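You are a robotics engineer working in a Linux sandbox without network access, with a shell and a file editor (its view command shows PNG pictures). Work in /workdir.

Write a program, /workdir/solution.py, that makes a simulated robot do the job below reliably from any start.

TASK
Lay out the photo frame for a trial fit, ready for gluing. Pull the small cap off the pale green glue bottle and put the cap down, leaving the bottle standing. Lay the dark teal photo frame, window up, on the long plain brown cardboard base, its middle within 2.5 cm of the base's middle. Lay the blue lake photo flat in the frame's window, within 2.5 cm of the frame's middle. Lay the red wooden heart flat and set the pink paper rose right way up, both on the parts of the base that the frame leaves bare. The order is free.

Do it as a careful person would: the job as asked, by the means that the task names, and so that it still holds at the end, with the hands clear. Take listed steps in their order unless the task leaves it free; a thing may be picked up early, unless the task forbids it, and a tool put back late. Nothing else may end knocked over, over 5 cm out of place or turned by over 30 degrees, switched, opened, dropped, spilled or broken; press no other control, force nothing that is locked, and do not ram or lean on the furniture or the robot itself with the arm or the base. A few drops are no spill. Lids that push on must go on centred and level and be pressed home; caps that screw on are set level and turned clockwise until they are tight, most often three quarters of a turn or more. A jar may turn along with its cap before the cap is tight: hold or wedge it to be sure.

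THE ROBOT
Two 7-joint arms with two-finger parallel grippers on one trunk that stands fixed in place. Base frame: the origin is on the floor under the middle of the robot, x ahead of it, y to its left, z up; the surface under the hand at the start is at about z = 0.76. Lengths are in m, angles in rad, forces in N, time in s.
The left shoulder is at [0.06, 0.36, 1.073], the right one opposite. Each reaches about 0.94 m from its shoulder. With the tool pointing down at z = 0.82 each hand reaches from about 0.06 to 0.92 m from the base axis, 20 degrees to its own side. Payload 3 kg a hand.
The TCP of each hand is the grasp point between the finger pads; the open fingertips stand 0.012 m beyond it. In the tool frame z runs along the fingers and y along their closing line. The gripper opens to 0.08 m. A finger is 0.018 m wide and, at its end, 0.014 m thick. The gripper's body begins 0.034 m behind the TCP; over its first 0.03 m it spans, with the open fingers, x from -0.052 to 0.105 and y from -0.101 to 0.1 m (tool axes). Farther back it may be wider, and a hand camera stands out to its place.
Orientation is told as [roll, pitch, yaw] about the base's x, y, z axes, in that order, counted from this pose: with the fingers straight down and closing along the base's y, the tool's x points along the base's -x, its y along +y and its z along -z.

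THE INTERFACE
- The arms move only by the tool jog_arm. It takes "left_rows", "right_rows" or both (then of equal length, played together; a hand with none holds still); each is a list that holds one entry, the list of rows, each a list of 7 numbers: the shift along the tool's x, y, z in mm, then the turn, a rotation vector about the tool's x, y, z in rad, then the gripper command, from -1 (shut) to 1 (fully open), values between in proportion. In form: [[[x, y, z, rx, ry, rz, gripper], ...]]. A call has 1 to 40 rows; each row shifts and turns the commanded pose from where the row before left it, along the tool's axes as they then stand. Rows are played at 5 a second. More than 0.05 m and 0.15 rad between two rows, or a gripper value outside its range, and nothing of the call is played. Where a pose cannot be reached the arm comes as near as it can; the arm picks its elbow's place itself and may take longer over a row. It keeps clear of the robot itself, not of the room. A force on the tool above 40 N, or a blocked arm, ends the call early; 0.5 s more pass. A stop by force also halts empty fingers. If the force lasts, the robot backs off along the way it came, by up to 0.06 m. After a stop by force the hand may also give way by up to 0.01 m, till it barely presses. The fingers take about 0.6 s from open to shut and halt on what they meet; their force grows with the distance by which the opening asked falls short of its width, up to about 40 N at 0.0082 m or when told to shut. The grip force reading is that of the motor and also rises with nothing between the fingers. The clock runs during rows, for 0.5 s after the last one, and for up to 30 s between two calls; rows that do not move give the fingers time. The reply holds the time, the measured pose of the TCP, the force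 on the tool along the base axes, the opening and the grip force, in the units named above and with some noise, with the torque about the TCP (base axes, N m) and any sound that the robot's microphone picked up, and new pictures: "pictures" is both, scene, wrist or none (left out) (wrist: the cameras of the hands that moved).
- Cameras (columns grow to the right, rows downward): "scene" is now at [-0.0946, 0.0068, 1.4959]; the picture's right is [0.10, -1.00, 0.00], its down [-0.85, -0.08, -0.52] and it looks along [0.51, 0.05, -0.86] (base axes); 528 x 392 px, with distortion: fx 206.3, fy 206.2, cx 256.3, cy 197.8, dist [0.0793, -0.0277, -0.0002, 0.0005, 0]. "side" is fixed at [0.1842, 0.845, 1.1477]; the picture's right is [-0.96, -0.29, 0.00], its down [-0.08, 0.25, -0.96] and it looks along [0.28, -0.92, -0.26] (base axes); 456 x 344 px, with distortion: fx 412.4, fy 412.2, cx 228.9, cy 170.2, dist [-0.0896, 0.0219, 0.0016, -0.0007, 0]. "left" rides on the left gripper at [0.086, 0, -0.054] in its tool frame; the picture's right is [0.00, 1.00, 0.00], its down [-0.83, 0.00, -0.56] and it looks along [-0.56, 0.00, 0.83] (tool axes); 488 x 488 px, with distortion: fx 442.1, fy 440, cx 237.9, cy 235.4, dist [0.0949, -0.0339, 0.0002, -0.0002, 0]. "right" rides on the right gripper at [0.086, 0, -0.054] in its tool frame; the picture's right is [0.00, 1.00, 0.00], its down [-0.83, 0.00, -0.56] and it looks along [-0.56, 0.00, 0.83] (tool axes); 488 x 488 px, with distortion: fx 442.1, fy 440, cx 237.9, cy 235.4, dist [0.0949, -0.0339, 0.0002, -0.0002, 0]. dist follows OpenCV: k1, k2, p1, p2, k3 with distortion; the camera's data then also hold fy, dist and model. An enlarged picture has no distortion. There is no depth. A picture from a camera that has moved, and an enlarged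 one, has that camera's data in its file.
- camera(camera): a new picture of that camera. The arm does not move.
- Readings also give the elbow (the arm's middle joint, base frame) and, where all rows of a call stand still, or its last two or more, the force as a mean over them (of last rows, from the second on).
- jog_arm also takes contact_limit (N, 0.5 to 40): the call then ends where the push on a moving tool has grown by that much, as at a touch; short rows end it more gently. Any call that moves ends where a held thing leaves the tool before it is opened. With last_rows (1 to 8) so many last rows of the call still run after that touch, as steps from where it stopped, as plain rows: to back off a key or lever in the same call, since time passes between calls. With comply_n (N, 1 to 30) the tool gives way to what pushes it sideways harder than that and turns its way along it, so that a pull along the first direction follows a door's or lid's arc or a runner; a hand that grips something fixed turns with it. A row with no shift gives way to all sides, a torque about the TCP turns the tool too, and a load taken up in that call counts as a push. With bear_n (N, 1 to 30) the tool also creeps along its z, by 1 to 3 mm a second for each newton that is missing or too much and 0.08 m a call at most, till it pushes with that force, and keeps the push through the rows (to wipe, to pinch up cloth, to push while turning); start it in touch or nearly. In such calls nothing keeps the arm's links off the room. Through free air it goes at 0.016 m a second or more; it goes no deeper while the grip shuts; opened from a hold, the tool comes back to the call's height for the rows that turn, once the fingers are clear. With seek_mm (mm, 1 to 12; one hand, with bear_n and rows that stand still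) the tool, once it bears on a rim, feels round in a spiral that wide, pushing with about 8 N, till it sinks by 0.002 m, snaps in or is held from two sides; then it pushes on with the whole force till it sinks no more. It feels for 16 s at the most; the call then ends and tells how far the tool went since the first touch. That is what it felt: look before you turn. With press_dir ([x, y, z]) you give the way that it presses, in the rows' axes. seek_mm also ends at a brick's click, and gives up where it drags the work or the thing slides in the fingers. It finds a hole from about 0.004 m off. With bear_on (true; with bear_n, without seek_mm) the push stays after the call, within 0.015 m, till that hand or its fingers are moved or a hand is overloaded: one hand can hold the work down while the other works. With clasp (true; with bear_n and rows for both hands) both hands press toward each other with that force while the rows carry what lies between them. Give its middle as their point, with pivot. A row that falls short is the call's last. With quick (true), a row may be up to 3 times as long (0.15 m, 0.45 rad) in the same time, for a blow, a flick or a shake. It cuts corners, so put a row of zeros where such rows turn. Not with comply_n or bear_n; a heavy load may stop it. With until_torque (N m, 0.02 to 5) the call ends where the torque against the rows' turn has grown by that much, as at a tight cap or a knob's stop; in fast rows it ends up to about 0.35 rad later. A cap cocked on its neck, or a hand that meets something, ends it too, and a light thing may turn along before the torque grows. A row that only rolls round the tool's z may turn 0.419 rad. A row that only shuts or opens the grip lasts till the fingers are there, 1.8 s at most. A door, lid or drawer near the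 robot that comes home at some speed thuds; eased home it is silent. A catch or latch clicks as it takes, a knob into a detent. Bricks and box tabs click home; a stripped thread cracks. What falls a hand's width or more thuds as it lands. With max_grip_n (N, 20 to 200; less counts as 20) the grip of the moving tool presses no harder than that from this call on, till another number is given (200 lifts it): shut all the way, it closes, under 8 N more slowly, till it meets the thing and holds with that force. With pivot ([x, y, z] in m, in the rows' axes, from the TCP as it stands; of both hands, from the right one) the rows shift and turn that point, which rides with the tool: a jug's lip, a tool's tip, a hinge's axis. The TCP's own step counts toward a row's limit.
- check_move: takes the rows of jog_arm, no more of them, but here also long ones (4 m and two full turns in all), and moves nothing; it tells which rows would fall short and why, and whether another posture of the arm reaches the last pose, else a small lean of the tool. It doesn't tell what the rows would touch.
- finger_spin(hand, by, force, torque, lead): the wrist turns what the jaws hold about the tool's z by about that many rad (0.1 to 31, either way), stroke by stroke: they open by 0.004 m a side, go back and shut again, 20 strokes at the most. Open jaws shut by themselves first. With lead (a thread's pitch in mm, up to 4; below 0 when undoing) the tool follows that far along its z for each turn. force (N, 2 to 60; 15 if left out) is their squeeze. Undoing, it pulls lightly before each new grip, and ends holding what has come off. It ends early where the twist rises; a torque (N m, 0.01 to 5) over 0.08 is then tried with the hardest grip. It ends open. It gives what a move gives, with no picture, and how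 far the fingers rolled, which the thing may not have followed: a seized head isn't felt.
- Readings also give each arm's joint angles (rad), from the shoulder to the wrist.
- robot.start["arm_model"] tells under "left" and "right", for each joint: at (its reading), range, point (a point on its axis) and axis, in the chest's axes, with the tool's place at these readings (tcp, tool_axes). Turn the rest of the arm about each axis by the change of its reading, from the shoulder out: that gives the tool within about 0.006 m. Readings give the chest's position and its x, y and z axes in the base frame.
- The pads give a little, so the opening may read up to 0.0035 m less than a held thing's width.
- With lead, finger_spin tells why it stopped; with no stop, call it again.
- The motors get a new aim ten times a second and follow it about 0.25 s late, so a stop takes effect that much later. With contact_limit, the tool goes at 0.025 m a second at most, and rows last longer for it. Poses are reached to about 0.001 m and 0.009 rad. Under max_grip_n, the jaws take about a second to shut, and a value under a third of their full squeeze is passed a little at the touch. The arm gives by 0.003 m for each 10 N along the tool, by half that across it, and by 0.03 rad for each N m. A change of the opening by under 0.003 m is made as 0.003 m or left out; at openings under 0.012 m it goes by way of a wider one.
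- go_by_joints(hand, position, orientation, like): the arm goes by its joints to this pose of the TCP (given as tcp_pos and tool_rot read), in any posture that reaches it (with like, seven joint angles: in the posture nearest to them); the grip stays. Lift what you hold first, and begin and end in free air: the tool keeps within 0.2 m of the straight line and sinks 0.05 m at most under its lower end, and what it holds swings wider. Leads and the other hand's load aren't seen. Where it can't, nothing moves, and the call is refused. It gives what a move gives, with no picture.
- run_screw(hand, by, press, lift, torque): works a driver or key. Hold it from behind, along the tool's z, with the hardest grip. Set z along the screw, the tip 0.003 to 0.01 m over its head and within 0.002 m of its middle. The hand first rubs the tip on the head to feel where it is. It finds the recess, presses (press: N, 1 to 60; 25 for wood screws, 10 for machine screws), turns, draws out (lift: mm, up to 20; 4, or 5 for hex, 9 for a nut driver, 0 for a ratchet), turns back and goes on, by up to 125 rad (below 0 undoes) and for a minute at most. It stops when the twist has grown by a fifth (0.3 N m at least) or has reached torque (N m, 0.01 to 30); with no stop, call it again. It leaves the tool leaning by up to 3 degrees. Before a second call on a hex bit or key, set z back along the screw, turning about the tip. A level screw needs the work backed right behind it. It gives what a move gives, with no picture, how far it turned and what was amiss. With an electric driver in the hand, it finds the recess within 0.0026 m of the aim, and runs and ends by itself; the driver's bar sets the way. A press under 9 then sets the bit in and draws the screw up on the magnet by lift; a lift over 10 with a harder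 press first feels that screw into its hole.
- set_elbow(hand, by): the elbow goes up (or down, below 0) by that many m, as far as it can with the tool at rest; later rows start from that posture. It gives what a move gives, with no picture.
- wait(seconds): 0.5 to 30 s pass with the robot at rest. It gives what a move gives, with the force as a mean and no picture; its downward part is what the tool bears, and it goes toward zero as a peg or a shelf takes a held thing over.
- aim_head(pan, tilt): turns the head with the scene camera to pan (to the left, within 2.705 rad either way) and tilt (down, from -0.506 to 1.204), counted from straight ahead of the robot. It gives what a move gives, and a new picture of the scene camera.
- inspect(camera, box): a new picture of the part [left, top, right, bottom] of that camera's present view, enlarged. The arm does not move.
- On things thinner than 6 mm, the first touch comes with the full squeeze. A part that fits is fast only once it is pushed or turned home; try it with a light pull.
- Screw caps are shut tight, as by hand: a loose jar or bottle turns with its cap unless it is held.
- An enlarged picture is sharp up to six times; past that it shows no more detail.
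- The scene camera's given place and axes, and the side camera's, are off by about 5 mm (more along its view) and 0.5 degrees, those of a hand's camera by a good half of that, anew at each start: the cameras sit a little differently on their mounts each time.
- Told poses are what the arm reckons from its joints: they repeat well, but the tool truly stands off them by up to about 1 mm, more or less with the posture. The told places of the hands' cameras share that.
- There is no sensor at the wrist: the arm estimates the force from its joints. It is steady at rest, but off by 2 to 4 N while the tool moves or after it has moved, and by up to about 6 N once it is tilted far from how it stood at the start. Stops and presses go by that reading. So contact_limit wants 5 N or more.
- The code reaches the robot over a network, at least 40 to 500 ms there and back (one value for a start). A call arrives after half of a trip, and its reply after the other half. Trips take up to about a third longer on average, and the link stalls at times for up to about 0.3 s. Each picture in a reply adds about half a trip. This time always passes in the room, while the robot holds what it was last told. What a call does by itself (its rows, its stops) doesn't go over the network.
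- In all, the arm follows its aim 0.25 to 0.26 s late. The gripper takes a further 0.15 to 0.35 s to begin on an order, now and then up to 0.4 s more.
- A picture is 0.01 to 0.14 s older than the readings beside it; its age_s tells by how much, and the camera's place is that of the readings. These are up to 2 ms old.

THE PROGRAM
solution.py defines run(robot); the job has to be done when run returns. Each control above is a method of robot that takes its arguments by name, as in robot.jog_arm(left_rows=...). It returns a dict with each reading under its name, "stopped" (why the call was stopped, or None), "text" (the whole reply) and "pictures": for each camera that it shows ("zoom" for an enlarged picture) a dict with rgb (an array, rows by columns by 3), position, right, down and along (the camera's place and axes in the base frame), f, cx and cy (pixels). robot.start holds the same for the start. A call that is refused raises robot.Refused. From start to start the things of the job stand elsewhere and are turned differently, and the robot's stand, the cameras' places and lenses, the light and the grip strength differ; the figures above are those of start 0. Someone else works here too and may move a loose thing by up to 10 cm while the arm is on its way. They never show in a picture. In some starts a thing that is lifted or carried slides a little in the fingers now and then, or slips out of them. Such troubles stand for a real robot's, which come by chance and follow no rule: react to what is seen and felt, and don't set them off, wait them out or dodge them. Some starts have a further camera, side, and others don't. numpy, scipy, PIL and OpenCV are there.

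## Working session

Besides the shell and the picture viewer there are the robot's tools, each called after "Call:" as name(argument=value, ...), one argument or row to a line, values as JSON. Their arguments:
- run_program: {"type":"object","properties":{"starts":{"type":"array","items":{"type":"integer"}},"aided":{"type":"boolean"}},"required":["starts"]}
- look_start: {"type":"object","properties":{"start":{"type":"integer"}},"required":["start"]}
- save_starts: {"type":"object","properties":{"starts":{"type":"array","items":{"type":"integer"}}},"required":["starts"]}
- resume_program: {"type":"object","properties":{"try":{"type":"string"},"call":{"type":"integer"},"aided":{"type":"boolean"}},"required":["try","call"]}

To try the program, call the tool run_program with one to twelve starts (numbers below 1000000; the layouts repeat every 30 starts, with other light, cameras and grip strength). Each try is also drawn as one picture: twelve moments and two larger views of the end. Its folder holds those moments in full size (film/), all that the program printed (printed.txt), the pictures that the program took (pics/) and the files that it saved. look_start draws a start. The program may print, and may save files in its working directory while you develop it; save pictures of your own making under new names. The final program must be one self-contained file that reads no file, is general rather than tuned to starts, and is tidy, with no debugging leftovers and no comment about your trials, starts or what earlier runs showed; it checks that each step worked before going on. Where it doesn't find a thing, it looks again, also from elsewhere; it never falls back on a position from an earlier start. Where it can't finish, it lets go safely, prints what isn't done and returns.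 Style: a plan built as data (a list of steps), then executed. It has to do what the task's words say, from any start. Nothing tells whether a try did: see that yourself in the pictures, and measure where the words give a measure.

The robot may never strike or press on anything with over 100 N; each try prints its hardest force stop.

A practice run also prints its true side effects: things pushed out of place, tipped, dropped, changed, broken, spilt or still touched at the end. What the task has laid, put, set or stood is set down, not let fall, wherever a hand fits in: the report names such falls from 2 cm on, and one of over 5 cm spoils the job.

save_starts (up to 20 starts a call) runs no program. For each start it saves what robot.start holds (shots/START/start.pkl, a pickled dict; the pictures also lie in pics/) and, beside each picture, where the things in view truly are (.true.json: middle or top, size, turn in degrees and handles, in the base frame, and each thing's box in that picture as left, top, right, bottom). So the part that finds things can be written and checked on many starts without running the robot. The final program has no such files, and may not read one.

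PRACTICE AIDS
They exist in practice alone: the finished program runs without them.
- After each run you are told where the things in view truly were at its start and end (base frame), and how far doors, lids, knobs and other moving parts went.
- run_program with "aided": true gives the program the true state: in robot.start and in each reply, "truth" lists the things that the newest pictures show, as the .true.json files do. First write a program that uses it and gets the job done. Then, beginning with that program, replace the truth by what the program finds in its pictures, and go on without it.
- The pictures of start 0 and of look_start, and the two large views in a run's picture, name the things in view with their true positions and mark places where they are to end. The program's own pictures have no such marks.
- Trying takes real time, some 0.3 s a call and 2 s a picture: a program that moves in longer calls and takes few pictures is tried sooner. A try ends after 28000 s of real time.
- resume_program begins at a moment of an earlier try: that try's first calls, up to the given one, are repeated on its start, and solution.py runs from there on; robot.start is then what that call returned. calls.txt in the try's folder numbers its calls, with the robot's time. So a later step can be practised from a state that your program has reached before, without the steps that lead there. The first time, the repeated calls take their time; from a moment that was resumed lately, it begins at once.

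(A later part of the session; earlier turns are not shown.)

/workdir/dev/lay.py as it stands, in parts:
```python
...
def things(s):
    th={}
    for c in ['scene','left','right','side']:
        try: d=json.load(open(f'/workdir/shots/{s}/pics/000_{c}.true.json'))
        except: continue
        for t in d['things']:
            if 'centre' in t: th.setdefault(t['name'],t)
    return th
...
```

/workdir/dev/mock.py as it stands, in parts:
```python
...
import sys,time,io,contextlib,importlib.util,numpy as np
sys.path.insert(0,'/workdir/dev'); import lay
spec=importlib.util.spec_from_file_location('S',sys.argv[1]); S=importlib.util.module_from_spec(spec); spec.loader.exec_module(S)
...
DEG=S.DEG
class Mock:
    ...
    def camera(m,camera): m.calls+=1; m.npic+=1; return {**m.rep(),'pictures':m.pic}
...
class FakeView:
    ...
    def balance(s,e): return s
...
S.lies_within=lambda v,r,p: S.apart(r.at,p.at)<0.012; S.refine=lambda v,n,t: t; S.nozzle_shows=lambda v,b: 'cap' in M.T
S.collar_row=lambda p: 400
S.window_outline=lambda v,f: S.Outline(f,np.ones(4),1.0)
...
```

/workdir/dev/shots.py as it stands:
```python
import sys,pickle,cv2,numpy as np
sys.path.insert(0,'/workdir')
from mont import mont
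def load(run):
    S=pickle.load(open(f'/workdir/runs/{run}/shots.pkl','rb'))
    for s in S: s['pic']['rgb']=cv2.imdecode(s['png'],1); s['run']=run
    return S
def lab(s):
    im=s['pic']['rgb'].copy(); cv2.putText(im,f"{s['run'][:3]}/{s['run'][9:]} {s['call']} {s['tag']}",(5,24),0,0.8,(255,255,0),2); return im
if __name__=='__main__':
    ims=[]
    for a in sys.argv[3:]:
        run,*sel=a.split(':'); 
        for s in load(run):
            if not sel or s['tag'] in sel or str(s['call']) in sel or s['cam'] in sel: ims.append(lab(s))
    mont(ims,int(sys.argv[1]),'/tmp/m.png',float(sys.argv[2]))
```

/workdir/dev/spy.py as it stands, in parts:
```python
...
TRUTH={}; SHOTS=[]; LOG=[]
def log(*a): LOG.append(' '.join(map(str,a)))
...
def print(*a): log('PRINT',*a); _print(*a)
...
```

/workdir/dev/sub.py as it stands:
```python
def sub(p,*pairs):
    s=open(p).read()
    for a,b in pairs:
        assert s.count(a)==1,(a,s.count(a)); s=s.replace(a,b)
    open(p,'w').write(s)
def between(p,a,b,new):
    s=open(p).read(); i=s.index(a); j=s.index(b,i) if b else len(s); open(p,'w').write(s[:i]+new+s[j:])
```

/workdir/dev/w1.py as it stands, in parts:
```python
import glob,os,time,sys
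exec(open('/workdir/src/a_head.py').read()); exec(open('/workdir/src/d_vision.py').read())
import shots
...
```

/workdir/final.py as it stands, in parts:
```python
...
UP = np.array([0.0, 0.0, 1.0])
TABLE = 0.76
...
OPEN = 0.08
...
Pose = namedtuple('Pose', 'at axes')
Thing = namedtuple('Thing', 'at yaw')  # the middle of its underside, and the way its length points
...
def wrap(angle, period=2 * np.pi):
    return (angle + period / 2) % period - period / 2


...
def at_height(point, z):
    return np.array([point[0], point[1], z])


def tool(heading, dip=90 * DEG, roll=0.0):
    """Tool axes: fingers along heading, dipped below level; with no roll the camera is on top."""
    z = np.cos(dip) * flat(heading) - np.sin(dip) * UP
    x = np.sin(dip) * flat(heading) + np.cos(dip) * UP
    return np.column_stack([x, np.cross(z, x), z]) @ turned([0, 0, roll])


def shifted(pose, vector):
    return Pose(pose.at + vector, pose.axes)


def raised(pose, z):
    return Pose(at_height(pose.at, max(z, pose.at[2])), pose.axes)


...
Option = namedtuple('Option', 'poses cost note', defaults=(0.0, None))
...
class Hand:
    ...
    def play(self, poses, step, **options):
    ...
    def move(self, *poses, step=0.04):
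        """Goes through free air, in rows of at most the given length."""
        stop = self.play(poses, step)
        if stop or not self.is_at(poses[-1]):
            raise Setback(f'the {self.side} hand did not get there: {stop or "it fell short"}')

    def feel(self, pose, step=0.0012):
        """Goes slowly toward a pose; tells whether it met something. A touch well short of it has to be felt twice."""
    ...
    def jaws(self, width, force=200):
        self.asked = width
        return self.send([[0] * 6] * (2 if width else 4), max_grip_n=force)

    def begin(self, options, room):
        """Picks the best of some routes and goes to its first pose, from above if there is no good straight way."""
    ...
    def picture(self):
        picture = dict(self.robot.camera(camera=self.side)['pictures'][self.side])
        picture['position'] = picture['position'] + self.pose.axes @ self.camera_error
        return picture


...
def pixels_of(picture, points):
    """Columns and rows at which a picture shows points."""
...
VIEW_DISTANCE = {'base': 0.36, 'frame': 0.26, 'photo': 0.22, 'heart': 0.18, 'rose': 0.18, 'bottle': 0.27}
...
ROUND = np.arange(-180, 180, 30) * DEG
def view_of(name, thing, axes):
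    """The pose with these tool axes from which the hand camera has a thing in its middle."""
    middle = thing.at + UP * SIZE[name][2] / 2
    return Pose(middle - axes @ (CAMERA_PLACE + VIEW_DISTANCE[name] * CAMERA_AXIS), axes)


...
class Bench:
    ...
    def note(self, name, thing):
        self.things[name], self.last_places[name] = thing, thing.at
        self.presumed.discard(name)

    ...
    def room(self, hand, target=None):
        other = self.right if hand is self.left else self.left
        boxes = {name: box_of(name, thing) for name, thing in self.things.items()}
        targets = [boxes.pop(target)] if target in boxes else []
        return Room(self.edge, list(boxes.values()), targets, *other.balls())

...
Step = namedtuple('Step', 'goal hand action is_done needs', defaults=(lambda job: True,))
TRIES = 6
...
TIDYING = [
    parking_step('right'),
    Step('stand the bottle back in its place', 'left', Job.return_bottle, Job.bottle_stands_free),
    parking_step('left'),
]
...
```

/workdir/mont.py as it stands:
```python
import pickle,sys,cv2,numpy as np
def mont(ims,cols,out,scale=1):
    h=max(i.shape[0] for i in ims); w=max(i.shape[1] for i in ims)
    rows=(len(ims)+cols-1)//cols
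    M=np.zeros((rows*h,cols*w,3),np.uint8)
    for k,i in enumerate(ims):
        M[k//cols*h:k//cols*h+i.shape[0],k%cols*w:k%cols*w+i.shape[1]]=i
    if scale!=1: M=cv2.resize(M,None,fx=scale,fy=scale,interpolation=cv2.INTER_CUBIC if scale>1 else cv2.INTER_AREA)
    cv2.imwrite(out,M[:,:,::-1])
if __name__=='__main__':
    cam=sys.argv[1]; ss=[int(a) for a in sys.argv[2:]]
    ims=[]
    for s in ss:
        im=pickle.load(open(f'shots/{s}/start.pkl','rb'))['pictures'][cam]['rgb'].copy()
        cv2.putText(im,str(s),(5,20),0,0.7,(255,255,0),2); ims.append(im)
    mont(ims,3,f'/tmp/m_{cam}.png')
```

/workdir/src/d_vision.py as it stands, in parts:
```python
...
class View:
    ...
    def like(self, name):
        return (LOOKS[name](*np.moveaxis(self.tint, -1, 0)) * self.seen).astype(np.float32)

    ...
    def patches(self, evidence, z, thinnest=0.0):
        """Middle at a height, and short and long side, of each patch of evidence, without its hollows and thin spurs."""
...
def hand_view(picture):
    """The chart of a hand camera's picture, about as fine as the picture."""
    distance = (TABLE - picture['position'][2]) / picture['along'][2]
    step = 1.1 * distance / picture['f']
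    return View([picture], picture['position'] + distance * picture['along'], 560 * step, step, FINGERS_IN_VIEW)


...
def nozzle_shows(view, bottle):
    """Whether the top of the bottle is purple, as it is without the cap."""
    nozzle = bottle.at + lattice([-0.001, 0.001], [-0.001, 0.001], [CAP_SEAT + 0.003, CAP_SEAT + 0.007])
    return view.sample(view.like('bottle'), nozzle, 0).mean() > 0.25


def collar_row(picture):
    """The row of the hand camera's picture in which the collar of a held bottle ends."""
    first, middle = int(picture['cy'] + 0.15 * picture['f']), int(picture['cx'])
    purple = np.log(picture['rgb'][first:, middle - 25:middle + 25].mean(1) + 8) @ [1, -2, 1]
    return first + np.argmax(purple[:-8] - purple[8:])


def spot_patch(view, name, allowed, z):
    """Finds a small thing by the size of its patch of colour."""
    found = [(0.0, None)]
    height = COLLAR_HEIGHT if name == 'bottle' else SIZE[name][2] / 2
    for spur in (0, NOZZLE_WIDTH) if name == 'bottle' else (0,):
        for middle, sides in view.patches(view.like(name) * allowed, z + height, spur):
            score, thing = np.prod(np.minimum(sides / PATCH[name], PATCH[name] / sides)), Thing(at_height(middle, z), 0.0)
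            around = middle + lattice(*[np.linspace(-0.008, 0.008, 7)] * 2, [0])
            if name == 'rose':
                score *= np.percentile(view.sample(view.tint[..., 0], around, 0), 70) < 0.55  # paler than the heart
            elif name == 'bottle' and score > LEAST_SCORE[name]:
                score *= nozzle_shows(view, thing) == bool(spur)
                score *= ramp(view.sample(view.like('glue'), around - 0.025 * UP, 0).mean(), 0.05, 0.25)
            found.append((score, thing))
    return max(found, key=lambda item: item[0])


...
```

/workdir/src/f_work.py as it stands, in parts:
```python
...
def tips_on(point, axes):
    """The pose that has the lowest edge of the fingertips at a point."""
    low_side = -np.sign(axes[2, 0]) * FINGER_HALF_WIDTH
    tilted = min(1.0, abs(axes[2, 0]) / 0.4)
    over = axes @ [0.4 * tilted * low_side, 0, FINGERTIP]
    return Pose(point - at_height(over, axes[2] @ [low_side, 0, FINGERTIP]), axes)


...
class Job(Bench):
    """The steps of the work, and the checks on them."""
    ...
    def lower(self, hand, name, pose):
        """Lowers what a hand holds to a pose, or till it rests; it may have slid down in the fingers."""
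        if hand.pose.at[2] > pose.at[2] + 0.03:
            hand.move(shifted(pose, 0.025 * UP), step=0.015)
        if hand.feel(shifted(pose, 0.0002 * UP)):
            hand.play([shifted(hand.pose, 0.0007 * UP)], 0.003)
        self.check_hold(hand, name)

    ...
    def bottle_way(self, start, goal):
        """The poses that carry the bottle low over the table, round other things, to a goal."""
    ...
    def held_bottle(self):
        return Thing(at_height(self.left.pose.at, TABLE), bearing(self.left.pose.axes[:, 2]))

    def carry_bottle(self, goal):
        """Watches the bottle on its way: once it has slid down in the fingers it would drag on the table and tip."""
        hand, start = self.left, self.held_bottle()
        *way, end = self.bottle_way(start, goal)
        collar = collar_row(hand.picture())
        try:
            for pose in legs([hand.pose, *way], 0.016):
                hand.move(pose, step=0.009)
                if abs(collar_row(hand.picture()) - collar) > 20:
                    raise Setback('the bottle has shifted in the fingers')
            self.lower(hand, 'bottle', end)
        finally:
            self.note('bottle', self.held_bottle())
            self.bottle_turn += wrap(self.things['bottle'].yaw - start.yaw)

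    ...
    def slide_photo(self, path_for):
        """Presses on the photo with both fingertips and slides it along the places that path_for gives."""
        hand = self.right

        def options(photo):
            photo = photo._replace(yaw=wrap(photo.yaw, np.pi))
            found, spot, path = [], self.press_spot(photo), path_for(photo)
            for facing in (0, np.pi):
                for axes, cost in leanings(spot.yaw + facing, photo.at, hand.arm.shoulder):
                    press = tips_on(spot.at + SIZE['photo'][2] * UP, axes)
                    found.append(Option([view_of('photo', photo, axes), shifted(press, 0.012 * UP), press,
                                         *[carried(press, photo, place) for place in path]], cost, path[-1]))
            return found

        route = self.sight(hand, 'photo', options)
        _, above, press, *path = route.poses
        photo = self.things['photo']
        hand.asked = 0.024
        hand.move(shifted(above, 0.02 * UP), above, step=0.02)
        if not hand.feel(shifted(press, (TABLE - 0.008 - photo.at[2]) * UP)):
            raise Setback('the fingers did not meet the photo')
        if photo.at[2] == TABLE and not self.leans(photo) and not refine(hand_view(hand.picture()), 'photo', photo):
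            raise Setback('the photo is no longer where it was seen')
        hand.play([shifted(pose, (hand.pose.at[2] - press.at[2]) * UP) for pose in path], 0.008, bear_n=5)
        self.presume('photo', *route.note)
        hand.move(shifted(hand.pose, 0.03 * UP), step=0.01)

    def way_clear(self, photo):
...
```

View /tmp/m.png

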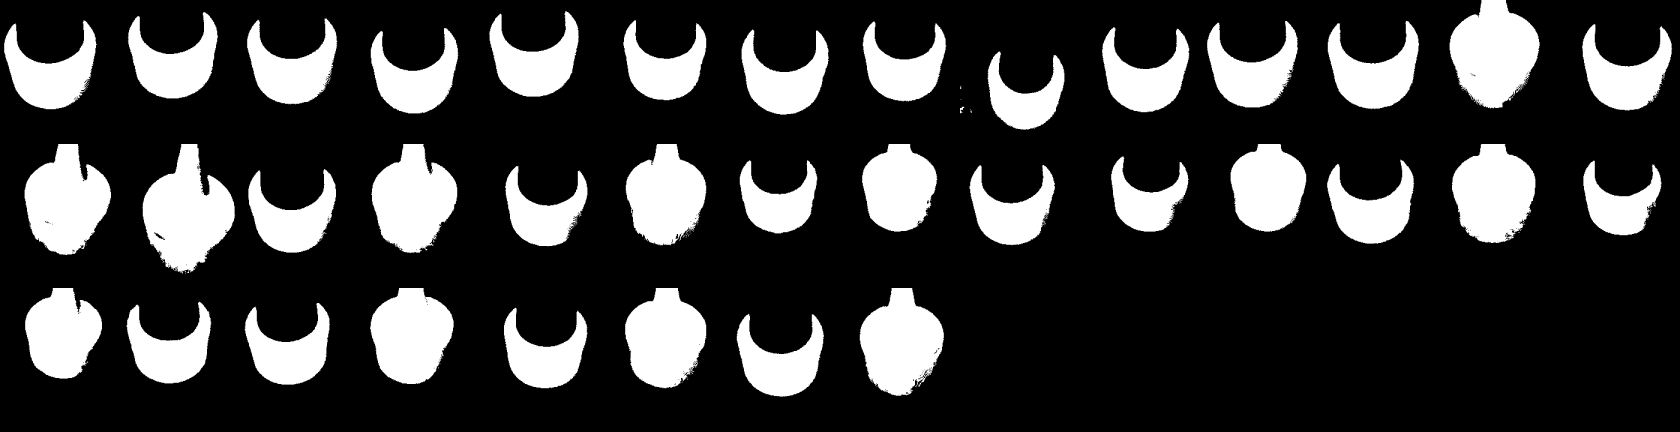

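```bash
cd /workdir; cat > /tmp/ed.py <<'E'
import sys; sys.path.insert(0,'/workdir/dev')
from sub import *
between('/workdir/src/d_vision.py','def collar_row','def spot_patch','''def held_collar(picture):
    """Which pixels between the fingers, in a hand camera's picture, show the collar of a held bottle."""
    row, column = int(picture['cy']), int(picture['cx'])
    purple = np.log(cv2.blur(picture['rgb'][row:, column - 100:column + 100], (7, 7)) + 8.0) @ [1, -2, 1]
    return purple > np.mean(np.percentile(purple, [40, 92]))


''')
sub('/workdir/src/f_work.py',('''        collar = collar_row(hand.picture())
''','''        gripped = held_collar(hand.picture())
'''),('''                if abs(collar_row(hand.picture()) - collar) > 20:
''','''                collar = held_collar(hand.picture())
                if (collar & gripped).sum() < 0.8 * (collar | gripped).sum():
'''),('''        hand.move(shifted(hand.pose, 0.03 * UP), step=0.01)
''','''        hand.play([shifted(hand.pose, 0.035 * UP)], 0.01)
'''))
sub('/workdir/dev/mock.py',("S.collar_row=lambda p: 400","S.held_collar=lambda p: np.ones(3,bool)"))
E
python3 /tmp/ed.py
cat > dev/exp_cap.py <<'E'

# ======== development only: pictures of the cap, standing and dropped
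VIEW_DISTANCE['cap']=0.18
def cap_views(job,n=2):
    hand=job.right; rng=np.random.default_rng(job.robot.n)
    for k in range(n):
        at=at_height(TRUTH['glue bottle cap']['centre'],TABLE); hand.asked=OPEN
        opts=[Option([view_of('cap',Thing(at+np.r_[rng.uniform(-.02,.02,2),0],0),tool(h,56*DEG))],rng.uniform(0,1)) for h in ROUND]
        hand.begin(opts,job.room(hand)); job.robot.tag='cap'; hand.picture(); log('CAP',job.robot.n,TRUTH['glue bottle cap'])
def cap_exp(job):
    hand=job.right; cap_views(job); rng=np.random.default_rng(job.robot.n)
    for k in range(4):
        t=TRUTH['glue bottle cap']; at=at_height(t['centre'],TABLE+0.001); up=t['centre'][2]>0.7695
        if at[0]<job.edge+0.02: return
        job.things.pop('cap',None)
        opts=[]
        for h in ROUND if up else (t['yaw']*DEG+np.arange(4)*np.pi/2):
            g=tips_on(at+up*0.008*UP,tool(h)); e=Pose(np.array([job.edge+0.14,0.15,TABLE+0.055]),tool(h+rng.uniform(-1,1),rng.uniform(60,120)*DEG))
            opts.append(Option([shifted(g,0.04*UP),g,shifted(g,0.04*UP),e],rng.uniform(0,.3)))
        hand.asked=0.045; r=hand.begin(opts,job.room(hand)); hand.feel(r.poses[1],step=0.004); hand.jaws(0,20); log('OP',hand.opening)
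        hand.play(r.poses[2:],0.015); hand.jaws(0.05); hand.play([raised(hand.pose,0.9)],0.03); job.robot.tag='x'; job.robot.camera(camera='scene')
        cap_views(job)
    job.reviewed=True
def carry_fast(job,goal):
    start=job.held_bottle(); *way,end=job.bottle_way(start,goal); job.left.move(*way,step=0.012); job.lower(job.left,'bottle',end); job.note('bottle',job.held_bottle()); job.bottle_turn+=wrap(job.things['bottle'].yaw-start.yaw)
Job.carry_bottle=carry_fast
PLAN=PLAN[:4]+TIDYING+[Step('cap','right',cap_exp,lambda job: job.reviewed)]; TRIES=2
E
sh dev/mka.sh dev/exp_cap.py
cat > /tmp/t.py <<'E'
import sys; sys.path.insert(0,'/workdir/dev')
from shots import *
import final as S
s=[s for s in load('022_start10') if s['call']==231][0]
v=S.hand_view(s['pic']).balance(s['edge'])
for spur in (0,S.NOZZLE_WIDTH):
    for m,sides in v.patches(v.like('bottle'),0.76+S.COLLAR_HEIGHT,spur): print(spur,m,sides,S.nozzle_shows(v,S.Thing(S.at_height(m,.76),0)))
print(s['truth']['bottle'],v.step)
mont([np.clip(np.exp(v.logs),0,255).astype(np.uint8),np.dstack([v.like('bottle')*255]*3).astype(np.uint8),s['pic']['rgb']],3,'/tmp/m.png',1)
E
python3 /tmp/t.py
```

```text
0 [0.76167752 0.10320931 0.862     ] [0.0255615  0.05207975] False
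0.012 [0.76163566 0.10325546 0.862     ] [0.02553928 0.05188911] False
(array([0.751, 0.106, 0.76 ]), 3.7000980142279785) 0.0006524330505947969
```

View /tmp/m.png

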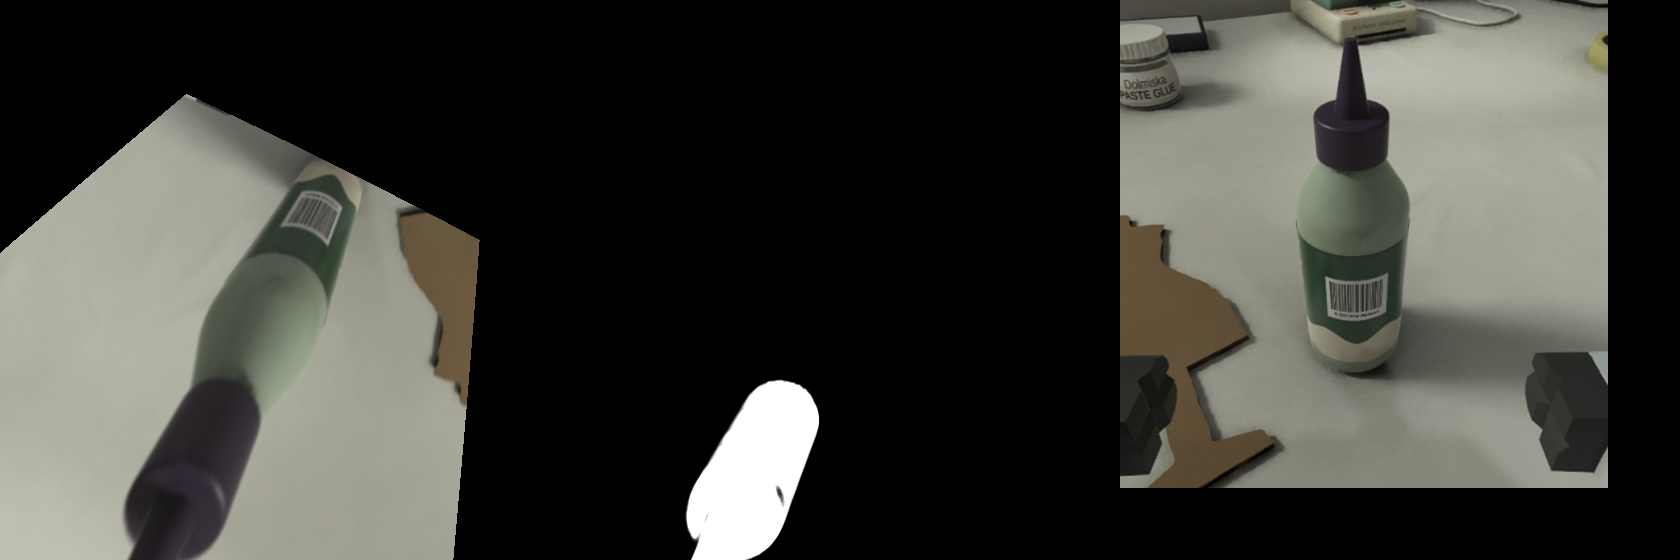

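Call:
run_program(
  starts=[1,3,10,14,16,26],
  aided=true,
)

```text
start 1: the program ran to its end; ended at 231 s after 101 calls; force stops 0; side effects: glue bottle/cap tipped; picture: runs/023_start1/film.png
truly, at the start (base frame, m): glue bottle middle [0.726, 0.083, 0.824], turned 149.0 degrees; photo frame middle [0.363, -0.037, 0.765], turned -90.0 degrees; cardboard base top [0.503, -0.298, 0.77], turned 174.0 degrees; lake photo middle [0.6, -0.06, 0.761], its own corners [[0.548, -0.034, 0.76], [0.556, -0.098, 0.76], [0.652, -0.086, 0.76], [0.644, -0.023, 0.76]], 100% lying open; wooden heart middle [0.678, -0.354, 0.762], turned -167.0 degrees; cardboard base middle [0.504, -0.296, 0.765], turned 177.0 degrees; rolled paper rose middle [0.412, -0.364, 0.766], turned 61.0 degrees; glue bottle cap middle [0.726, 0.083, 0.88], turned 149.0 degrees; cardboard dress cut-out middle [0.655, 0.235, 0.762], turned -85.0 degrees; cardboard strut middle [0.7, 0.31, 0.762], turned -102.0 degrees; masking tape roll middle [0.78, -0.25, 0.769], turned -90.0 degrees; green paper sheet middle [0.65, -0.568, 0.762], its own corners [[0.541, -0.423, 0.761], [0.549, -0.718, 0.77], [0.759, -0.711, 0.774], [0.751, -0.417, 0.761]], 100% lying open; glue brush middle [0.816, 0.343, 0.765], turned -86.0 degrees; glue pot lid middle [0.915, 0.2, 0.807], turned -90.0 degrees; marked backing board middle [0.71, 0.435, 0.762], turned -4.0 degrees; poppies photo middle [0.575, 0.46, 0.762], its own corners [[0.532, 0.499, 0.76], [0.522, 0.436, 0.76], [0.618, 0.421, 0.76], [0.628, 0.484, 0.76]], 100% lying open
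truly, at the end (base frame, m): glue bottle middle [0.727, 0.083, 0.824], turned 150.0 degrees; photo frame middle [0.363, -0.037, 0.765], turned -90.0 degrees; cardboard base top [0.503, -0.298, 0.77], turned 174.0 degrees; lake photo middle [0.6, -0.06, 0.761], its own corners [[0.548, -0.034, 0.76], [0.556, -0.098, 0.76], [0.652, -0.086, 0.76], [0.644, -0.023, 0.76]], 100% lying open; wooden heart middle [0.678, -0.354, 0.762], turned -167.0 degrees; cardboard base middle [0.504, -0.296, 0.765], turned 177.0 degrees; rolled paper rose middle [0.412, -0.364, 0.766], turned 61.0 degrees; glue bottle cap middle [0.364, 0.15, 0.766], turned 13.0 degrees; cardboard dress cut-out middle [0.655, 0.235, 0.762], turned -85.0 degrees; cardboard strut middle [0.7, 0.31, 0.762], turned -102.0 degrees; poppies photo middle [0.575, 0.46, 0.762], its own corners [[0.532, 0.499, 0.76], [0.522, 0.436, 0.76], [0.618, 0.421, 0.76], [0.628, 0.484, 0.76]], 100% lying open
truly, parts that move: printer power key slides from 0 (shut) to 2 (open) mm: -0 at the start, -0 to -0 on the way, -0 at the end; printer print key slides from 0 (shut) to 2 (open) mm: -0 at the start, -0 to -0 on the way, -0 at the end
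Not done: lay the frame on the base; lay the photo in the window; lay the heart on the base; set the rose on the base; take the right hand clear.

start 3: the program ran to its end; ended at 198 s after 95 calls; force stops 0; side effects: glue bottle/cap tipped; picture: runs/023_start3/film.png
truly, at the start (base frame, m): glue bottle middle [0.661, 0.194, 0.824], turned -39.0 degrees; photo frame middle [0.508, -0.033, 0.765], turned -90.0 degrees; cardboard base top [0.63, -0.26, 0.77], turned -4.0 degrees; lake photo middle [0.75, -0.11, 0.761], its own corners [[0.698, -0.084, 0.76], [0.706, -0.148, 0.76], [0.802, -0.136, 0.76], [0.794, -0.073, 0.76]], 100% lying open; wooden heart middle [0.841, -0.278, 0.762], turned 83.0 degrees; cardboard base middle [0.629, -0.262, 0.765], turned 0.0 degrees; rolled paper rose middle [0.594, -0.463, 0.766], turned 120.0 degrees; glue bottle cap middle [0.661, 0.194, 0.88], turned -39.0 degrees; cardboard dress cut-out middle [0.805, 0.185, 0.762], turned -85.0 degrees; green paper sheet middle [0.8, -0.618, 0.762], its own corners [[0.691, -0.473, 0.761], [0.699, -0.768, 0.77], [0.909, -0.762, 0.774], [0.901, -0.467, 0.761]], 100% lying open; cardboard strut middle [0.85, 0.26, 0.762], turned -102.0 degrees; poppies photo middle [0.725, 0.41, 0.762], its own corners [[0.682, 0.449, 0.76], [0.672, 0.386, 0.76], [0.768, 0.371, 0.76], [0.778, 0.434, 0.76]], 100% lying open; masking tape roll middle [0.93, -0.3, 0.769], turned -90.0 degrees
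truly, at the end (base frame, m): glue bottle middle [0.662, 0.194, 0.824], turned -39.0 degrees; photo frame middle [0.508, -0.033, 0.765], turned -90.0 degrees; cardboard base top [0.63, -0.26, 0.77], turned -4.0 degrees; lake photo middle [0.75, -0.11, 0.761], its own corners [[0.698, -0.084, 0.76], [0.706, -0.148, 0.76], [0.802, -0.136, 0.76], [0.794, -0.073, 0.76]], 100% lying open; wooden heart middle [0.841, -0.278, 0.762], turned 83.0 degrees; cardboard base middle [0.629, -0.262, 0.765], turned 0.0 degrees; rolled paper rose middle [0.594, -0.463, 0.766], turned 120.0 degrees; glue bottle cap middle [0.498, 0.161, 0.766], turned -158.0 degrees; cardboard dress cut-out middle [0.805, 0.185, 0.762], turned -85.0 degrees; cardboard strut middle [0.85, 0.26, 0.762], turned -102.0 degrees; poppies photo middle [0.725, 0.41, 0.762], its own corners [[0.682, 0.449, 0.76], [0.672, 0.386, 0.76], [0.768, 0.371, 0.76], [0.778, 0.434, 0.76]], 100% lying open; marked backing board middle [0.86, 0.385, 0.762], turned -4.0 degrees
Not done: lay the frame on the base; lay the photo in the window; lay the heart on the base; set the rose on the base; take the right hand clear.

start 10: the program ran to its end; ended at 188 s after 97 calls; force stops 0; side effects: glue bottle/cap tipped; picture: runs/023_start10/film.png
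truly, at the start (base frame, m): glue bottle middle [0.75, 0.106, 0.824], turned 121.0 degrees; photo frame middle [0.431, -0.006, 0.765], turned -90.0 degrees; cardboard base top [0.63, -0.26, 0.77], turned -4.0 degrees; lake photo middle [0.75, -0.11, 0.761], its own corners [[0.698, -0.084, 0.76], [0.706, -0.148, 0.76], [0.802, -0.136, 0.76], [0.794, -0.073, 0.76]], 100% lying open; wooden heart middle [0.743, -0.282, 0.762], turned 86.0 degrees; cardboard base middle [0.629, -0.262, 0.765], turned 0.0 degrees; rolled paper rose middle [0.581, -0.418, 0.766], turned 37.0 degrees; glue bottle cap middle [0.75, 0.106, 0.88], turned 121.0 degrees; cardboard dress cut-out middle [0.805, 0.185, 0.762], turned -85.0 degrees; poppies photo middle [0.725, 0.41, 0.762], its own corners [[0.682, 0.449, 0.76], [0.672, 0.386, 0.76], [0.768, 0.371, 0.76], [0.778, 0.434, 0.76]], 100% lying open; cardboard strut middle [0.85, 0.26, 0.762], turned -102.0 degrees
truly, at the end (base frame, m): glue bottle middle [0.752, 0.107, 0.824], turned 121.0 degrees; photo frame middle [0.431, -0.006, 0.765], turned -90.0 degrees; cardboard base top [0.63, -0.26, 0.77], turned -4.0 degrees; lake photo middle [0.75, -0.11, 0.761], its own corners [[0.698, -0.084, 0.76], [0.706, -0.148, 0.76], [0.802, -0.136, 0.76], [0.794, -0.073, 0.76]], 100% lying open; wooden heart middle [0.743, -0.282, 0.762], turned 86.0 degrees; cardboard base middle [0.629, -0.262, 0.765], turned 0.0 degrees; rolled paper rose middle [0.581, -0.418, 0.766], turned 37.0 degrees; glue bottle cap middle [0.52, 0.146, 0.766], turned 69.0 degrees; cardboard dress cut-out middle [0.805, 0.185, 0.762], turned -85.0 degrees; poppies photo middle [0.725, 0.41, 0.762], its own corners [[0.682, 0.449, 0.76], [0.672, 0.386, 0.76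], [0.768, 0.371, 0.76], [0.778, 0.434, 0.76]], 100% lying open; cardboard strut middle [0.85, 0.26, 0.762], turned -102.0 degrees; marked backing board middle [0.86, 0.385, 0.762], turned -4.0 degrees
Not done: lay the frame on the base; lay the photo in the window; lay the heart on the base; set the rose on the base; take the right hand clear.

start 14: the program ran to its end; ended at 192 s after 96 calls; force stops 0; side effects: glue bottle/cap tipped; picture: runs/023_start14/film.png
truly, at the start (base frame, m): glue bottle middle [0.644, 0.012, 0.824], turned -133.0 degrees; photo frame middle [0.482, -0.029, 0.765], turned -90.0 degrees; cardboard base top [0.594, -0.177, 0.77], turned 80.0 degrees; lake photo middle [0.7, -0.06, 0.761], its own corners [[0.648, -0.034, 0.76], [0.656, -0.098, 0.76], [0.752, -0.086, 0.76], [0.744, -0.023, 0.76]], 100% lying open; wooden heart middle [0.69, -0.288, 0.762], turned -85.0 degrees; cardboard base middle [0.596, -0.178, 0.765], turned 84.0 degrees; rolled paper rose middle [0.443, -0.321, 0.766], turned 75.0 degrees; glue bottle cap middle [0.644, 0.012, 0.88], turned -133.0 degrees; cardboard dress cut-out middle [0.755, 0.235, 0.762], turned -85.0 degrees; cardboard strut middle [0.8, 0.31, 0.762], turned -102.0 degrees; poppies photo middle [0.675, 0.46, 0.762], its own corners [[0.632, 0.499, 0.76], [0.622, 0.436, 0.76], [0.718, 0.421, 0.76], [0.728, 0.484, 0.76]], 100% lying open
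truly, at the end (base frame, m): glue bottle middle [0.645, 0.013, 0.824], turned -133.0 degrees; photo frame middle [0.482, -0.029, 0.765], turned -90.0 degrees; cardboard base top [0.594, -0.177, 0.77], turned 80.0 degrees; lake photo middle [0.7, -0.06, 0.761], its own corners [[0.648, -0.034, 0.76], [0.656, -0.098, 0.76], [0.752, -0.086, 0.76], [0.744, -0.023, 0.76]], 100% lying open; wooden heart middle [0.69, -0.288, 0.762], turned -85.0 degrees; cardboard base middle [0.596, -0.178, 0.765], turned 84.0 degrees; rolled paper rose middle [0.443, -0.321, 0.766], turned 75.0 degrees; glue bottle cap middle [0.463, 0.15, 0.766], turned 70.0 degrees; cardboard dress cut-out middle [0.755, 0.235, 0.762], turned -85.0 degrees; poppies photo middle [0.675, 0.46, 0.762], its own corners [[0.632, 0.499, 0.76], [0.622, 0.436, 0.76], [0.718, 0.421, 0.76], [0.728, 0.484, 0.76]], 100% lying open; cardboard strut middle [0.8, 0.31, 0.762], turned -102.0 degrees; marked backing board middle [0.81, 0.435, 0.762], turned -4.0 degrees
truly, parts that move: printer power key slides from 0 (shut) to 2 (open) mm: -0 at the start, -0 to -0 on the way, -0 at the end
Not done: lay the frame on the base; lay the photo in the window; lay the heart on the base; set the rose on the base; take the right hand clear.

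start 16: the program ran to its end; ended at 193 s after 97 calls; force stops 0; side effects: none; picture: runs/023_start16/film.png
truly, at the start (base frame, m): glue bottle middle [0.752, 0.312, 0.824], turned 27.0 degrees; photo frame middle [0.445, -0.035, 0.765], turned -90.0 degrees; cardboard base top [0.63, -0.21, 0.77], turned -4.0 degrees; lake photo middle [0.75, -0.06, 0.761], its own corners [[0.698, -0.034, 0.76], [0.706, -0.098, 0.76], [0.802, -0.086, 0.76], [0.794, -0.023, 0.76]], 100% lying open; wooden heart middle [0.79, -0.375, 0.762], turned -24.0 degrees; cardboard base middle [0.629, -0.212, 0.765], turned 0.0 degrees; rolled paper rose middle [0.517, -0.373, 0.766], turned 136.0 degrees; glue bottle cap middle [0.752, 0.312, 0.88], turned 27.0 degrees; poppies photo middle [0.725, 0.46, 0.762], its own corners [[0.682, 0.499, 0.76], [0.672, 0.436, 0.76], [0.768, 0.421, 0.76], [0.778, 0.484, 0.76]], 100% lying open; cardboard dress cut-out middle [0.805, 0.235, 0.762], turned -85.0 degrees; cardboard strut middle [0.85, 0.31, 0.762], turned -102.0 degrees; masking tape roll middle [0.93, -0.25, 0.769], turned -90.0 degrees; marked backing board middle [0.86, 0.435, 0.762], turned -4.0 degrees
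truly, at the end (base frame, m): glue bottle middle [0.753, 0.314, 0.824], turned 27.0 degrees; photo frame middle [0.445, -0.035, 0.765], turned -90.0 degrees; cardboard base top [0.63, -0.21, 0.77], turned -4.0 degrees; lake photo middle [0.75, -0.06, 0.761], its own corners [[0.698, -0.034, 0.76], [0.706, -0.098, 0.76], [0.802, -0.086, 0.76], [0.794, -0.023, 0.76]], 100% lying open; wooden heart middle [0.79, -0.375, 0.762], turned -24.0 degrees; cardboard base middle [0.629, -0.212, 0.765], turned 0.0 degrees; rolled paper rose middle [0.517, -0.373, 0.766], turned 136.0 degrees; glue bottle cap middle [0.504, 0.147, 0.771], turned -46.0 degrees; cardboard dress cut-out middle [0.805, 0.235, 0.762], turned -85.0 degrees; poppies photo middle [0.725, 0.46, 0.762], its own corners [[0.682, 0.499, 0.76], [0.672, 0.436, 0.76], [0.768, 0.421, 0.76], [0.778, 0.484, 0.76]], 100% lying open; cardboard strut middle [0.85, 0.31, 0.762], turned -102.0 degrees
Not done: lay the frame on the base; lay the photo in the window; lay the heart on the base; set the rose on the base; take the right hand clear.

start 26: the program ran to its end; ended at 177 s after 100 calls; force stops 0; side effects: glue bottle/cap tipped; picture: runs/023_start26/film.png
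truly, at the start (base frame, m): glue bottle middle [0.626, 0.062, 0.824], turned 63.0 degrees; photo frame middle [0.462, 0.047, 0.765], turned -90.0 degrees; cardboard base top [0.538, -0.187, 0.77], turned 95.0 degrees; lake photo middle [0.6, -0.06, 0.761], its own corners [[0.548, -0.034, 0.76], [0.556, -0.098, 0.76], [0.652, -0.086, 0.76], [0.644, -0.023, 0.76]], 100% lying open; wooden heart middle [0.658, -0.289, 0.762], turned -8.0 degrees; cardboard base middle [0.54, -0.187, 0.765], turned 98.0 degrees; rolled paper rose middle [0.481, -0.379, 0.766], turned -150.0 degrees; glue bottle cap middle [0.626, 0.062, 0.88], turned 63.0 degrees; cardboard dress cut-out middle [0.655, 0.235, 0.762], turned -85.0 degrees; cardboard strut middle [0.7, 0.31, 0.762], turned -102.0 degrees; glue brush middle [0.816, 0.343, 0.765], turned -86.0 degrees; marked backing board middle [0.71, 0.435, 0.762], turned -4.0 degrees; poppies photo middle [0.575, 0.46, 0.762], its own corners [[0.532, 0.499, 0.76], [0.522, 0.436, 0.76], [0.618, 0.421, 0.76], [0.628, 0.484, 0.76]], 100% lying open; glue pot lid middle [0.915, 0.2, 0.807], turned -90.0 degrees; paint brush middle [0.854, 0.373, 0.765], turned -93.0 degrees; glue pot middle [0.915, 0.2, 0.785], turned -90.0 degrees
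truly, at the end (base frame, m): glue bottle middle [0.629, 0.062, 0.824], turned 63.0 degrees; photo frame middle [0.462, 0.047, 0.765], turned -90.0 degrees; cardboard base top [0.538, -0.187, 0.77], turned 95.0 degrees; lake photo middle [0.6, -0.06, 0.761], its own corners [[0.548, -0.034, 0.76], [0.556, -0.098, 0.76], [0.652, -0.086, 0.76], [0.644, -0.023, 0.76]], 100% lying open; wooden heart middle [0.658, -0.289, 0.762], turned -8.0 degrees; cardboard base middle [0.54, -0.187, 0.765], turned 98.0 degrees; rolled paper rose middle [0.481, -0.379, 0.766], turned -150.0 degrees; glue bottle cap middle [0.34, 0.152, 0.766], turned -10.0 degrees; cardboard dress cut-out middle [0.655, 0.235, 0.762], turned -85.0 degrees; poppies photo middle [0.575, 0.46, 0.762], its own corners [[0.532, 0.499, 0.76], [0.522, 0.436, 0.76], [0.618, 0.421, 0.76], [0.628, 0.484, 0.76]], 100% lying open; cardboard strut middle [0.7, 0.31, 0.762], turned -102.0 degrees
truly, parts that move: printer print key slides from 0 (shut) to 2 (open) mm: -0 at the start, -0 to -0 on the way, -0 at the end
Not done: lay the frame on the base; lay the photo in the window; lay the heart on the base; set the rose on the base; take the right hand clear.
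```

```bash
cd /workdir/dev; grep -h "^CAP" ../runs/023_start1/log.txt ../runs/023_start16/log.txt | cut -c1-200; cat > /tmp/t.py <<'E'
import sys,glob,ast; sys.path.insert(0,'/workdir/dev')
from shots import *
import final as S
ims=[]
for r in sorted(glob.glob('/workdir/runs/023_*')):
    T={int(l.split()[1]):ast.literal_eval(l[l.index('{'):]) for l in open(r+'/log.txt') if l.startswith('CAP')}
    for s in load(r.split('/')[-1]):
        if s['tag']!='cap': continue
        t=T[s['call']]; c,rw=S.pixels_of(s['pic'],np.array(t['centre'])); im=cv2.getRectSubPix(s['pic']['rgb'],(110,110),(float(c),float(rw)))
        im=cv2.resize(im,None,fx=1.6,fy=1.6,interpolation=cv2.INTER_CUBIC); cv2.putText(im,f"{s['run'][9:]}/{s['call']} t{t['tilt']}",(2,12),0,0.45,(255,0,0),1); ims.append(im)
mont(ims,10,'/tmp/m.png',1)
E
python3 /tmp/t.py
```

```text
CAP 48 {'name': 'glue bottle cap', 'centre': [0.452, 0.267, 0.771], 'size': [0.015, 0.015, 0.023], 'yaw': 112.0, 'tilt': 0, 'foot_top_z': [0.76, 0.783]}
CAP 52 {'name': 'glue bottle cap', 'centre': [0.452, 0.267, 0.771], 'size': [0.015, 0.015, 0.023], 'yaw': 112.0, 'tilt': 0, 'foot_top_z': [0.76, 0.783]}
CAP 61 {'name': 'glue bottle cap', 'centre': [0.356, 0.14, 0.771], 'size': [0.015, 0.015, 0.023], 'yaw': 110.0, 'tilt': 0, 'foot_top_z': [0.76, 0.783]}
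CAP 63 {'name': 'glue bottle cap', 'centre': [0.356, 0.14, 0.771], 'size': [0.015, 0.015, 0.023], 'yaw': 110.0, 'tilt': 0, 'foot_top_z': [0.76, 0.783]}
CAP 74 {'name': 'glue bottle cap', 'centre': [0.361, 0.171, 0.766], 'size': [0.015, 0.015, 0.023], 'yaw': -165.0, 'tilt': 95, 'foot_top_z': [0.755, 0.777]}
CAP 76 {'name': 'glue bottle cap', 'centre': [0.361, 0.171, 0.766], 'size': [0.015, 0.015, 0.023], 'yaw': -165.0, 'tilt': 95, 'foot_top_z': [0.755, 0.777]}
CAP 85 {'name': 'glue bottle cap', 'centre': [0.371, 0.143, 0.766], 'size': [0.015, 0.015, 0.023], 'yaw': -120.0, 'tilt': 95, 'foot_top_z': [0.755, 0.777]}
CAP 89 {'name': 'glue bottle cap', 'centre': [0.371, 0.143, 0.766], 'size': [0.015, 0.015, 0.023], 'yaw': -120.0, 'tilt': 95, 'foot_top_z': [0.755, 0.777]}
CAP 98 {'name': 'glue bottle cap', 'centre': [0.364, 0.15, 0.766], 'size': [0.015, 0.015, 0.023], 'yaw': 13.0, 'tilt': 95, 'foot_top_z': [0.755, 0.777]}
CAP 101 {'name': 'glue bottle cap', 'centre': [0.364, 0.15, 0.766], 'size': [0.015, 0.015, 0.023], 'yaw': 13.0, 'tilt': 95, 'foot_top_z': [0.755, 0.777]}
CAP 48 {'name': 'glue bottle cap', 'centre': [0.444, 0.267, 0.771], 'size': [0.015, 0.015, 0.023], 'yaw': -26.0, 'tilt': 0, 'foot_top_z': [0.76, 0.783]}
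CAP 52 {'name': 'glue bottle cap', 'centre': [0.444, 0.267, 0.771], 'size': [0.015, 0.015, 0.023], 'yaw': -26.0, 'tilt': 0, 'foot_top_z': [0.76, 0.783]}
CAP 61 {'name': 'glue bottle cap', 'centre': [0.51, 0.142, 0.771], 'size': [0.015, 0.015, 0.023], 'yaw': -34.0, 'tilt': 0, 'foot_top_z': [0.76, 0.783]}
CAP 63 {'name': 'glue bottle cap', 'centre': [0.51, 0.142, 0.771], 'size': [0.015, 0.015, 0.023], 'yaw': -34.0, 'tilt': 0, 'foot_top_z': [0.76, 0.783]}
CAP 72 {'name': 'glue bottle cap', 'centre': [0.515, 0.151, 0.771], 'size': [0.015, 0.015, 0.023], 'yaw': -30.0, 'tilt': 0, 'foot_top_z': [0.76, 0.783]}
CAP 74 {'name': 'glue bottle cap', 'centre': [0.515, 0.151, 0.771], 'size': [0.015, 0.015, 0.023], 'yaw': -30.0, 'tilt': 0, 'foot_top_z': [0.76, 0.783]}
CAP 83 {'name': 'glue bottle cap', 'centre': [0.511, 0.143, 0.771], 'size': [0.015, 0.015, 0.023], 'yaw': -1.0, 'tilt': 0, 'foot_top_z': [0.76, 0.783]}
CAP 85 {'name': 'glue bottle cap', 'centre': [0.511, 0.143, 0.771], 'size': [0.015, 0.015, 0.023], 'yaw': -1.0, 'tilt': 0, 'foot_top_z': [0.76, 0.783]}
CAP 94 {'name': 'glue bottle cap', 'centre': [0.504, 0.147, 0.771], 'size': [0.015, 0.015, 0.023], 'yaw': -46.0, 'tilt': 0, 'foot_top_z': [0.76, 0.783]}
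CAP 97 {'name': 'glue bottle cap', 'centre': [0.504, 0.147, 0.771], 'size': [0.015, 0.015, 0.023], 'yaw': -46.0, 'tilt': 0, 'foot_top_z': [0.76, 0.783]}
```

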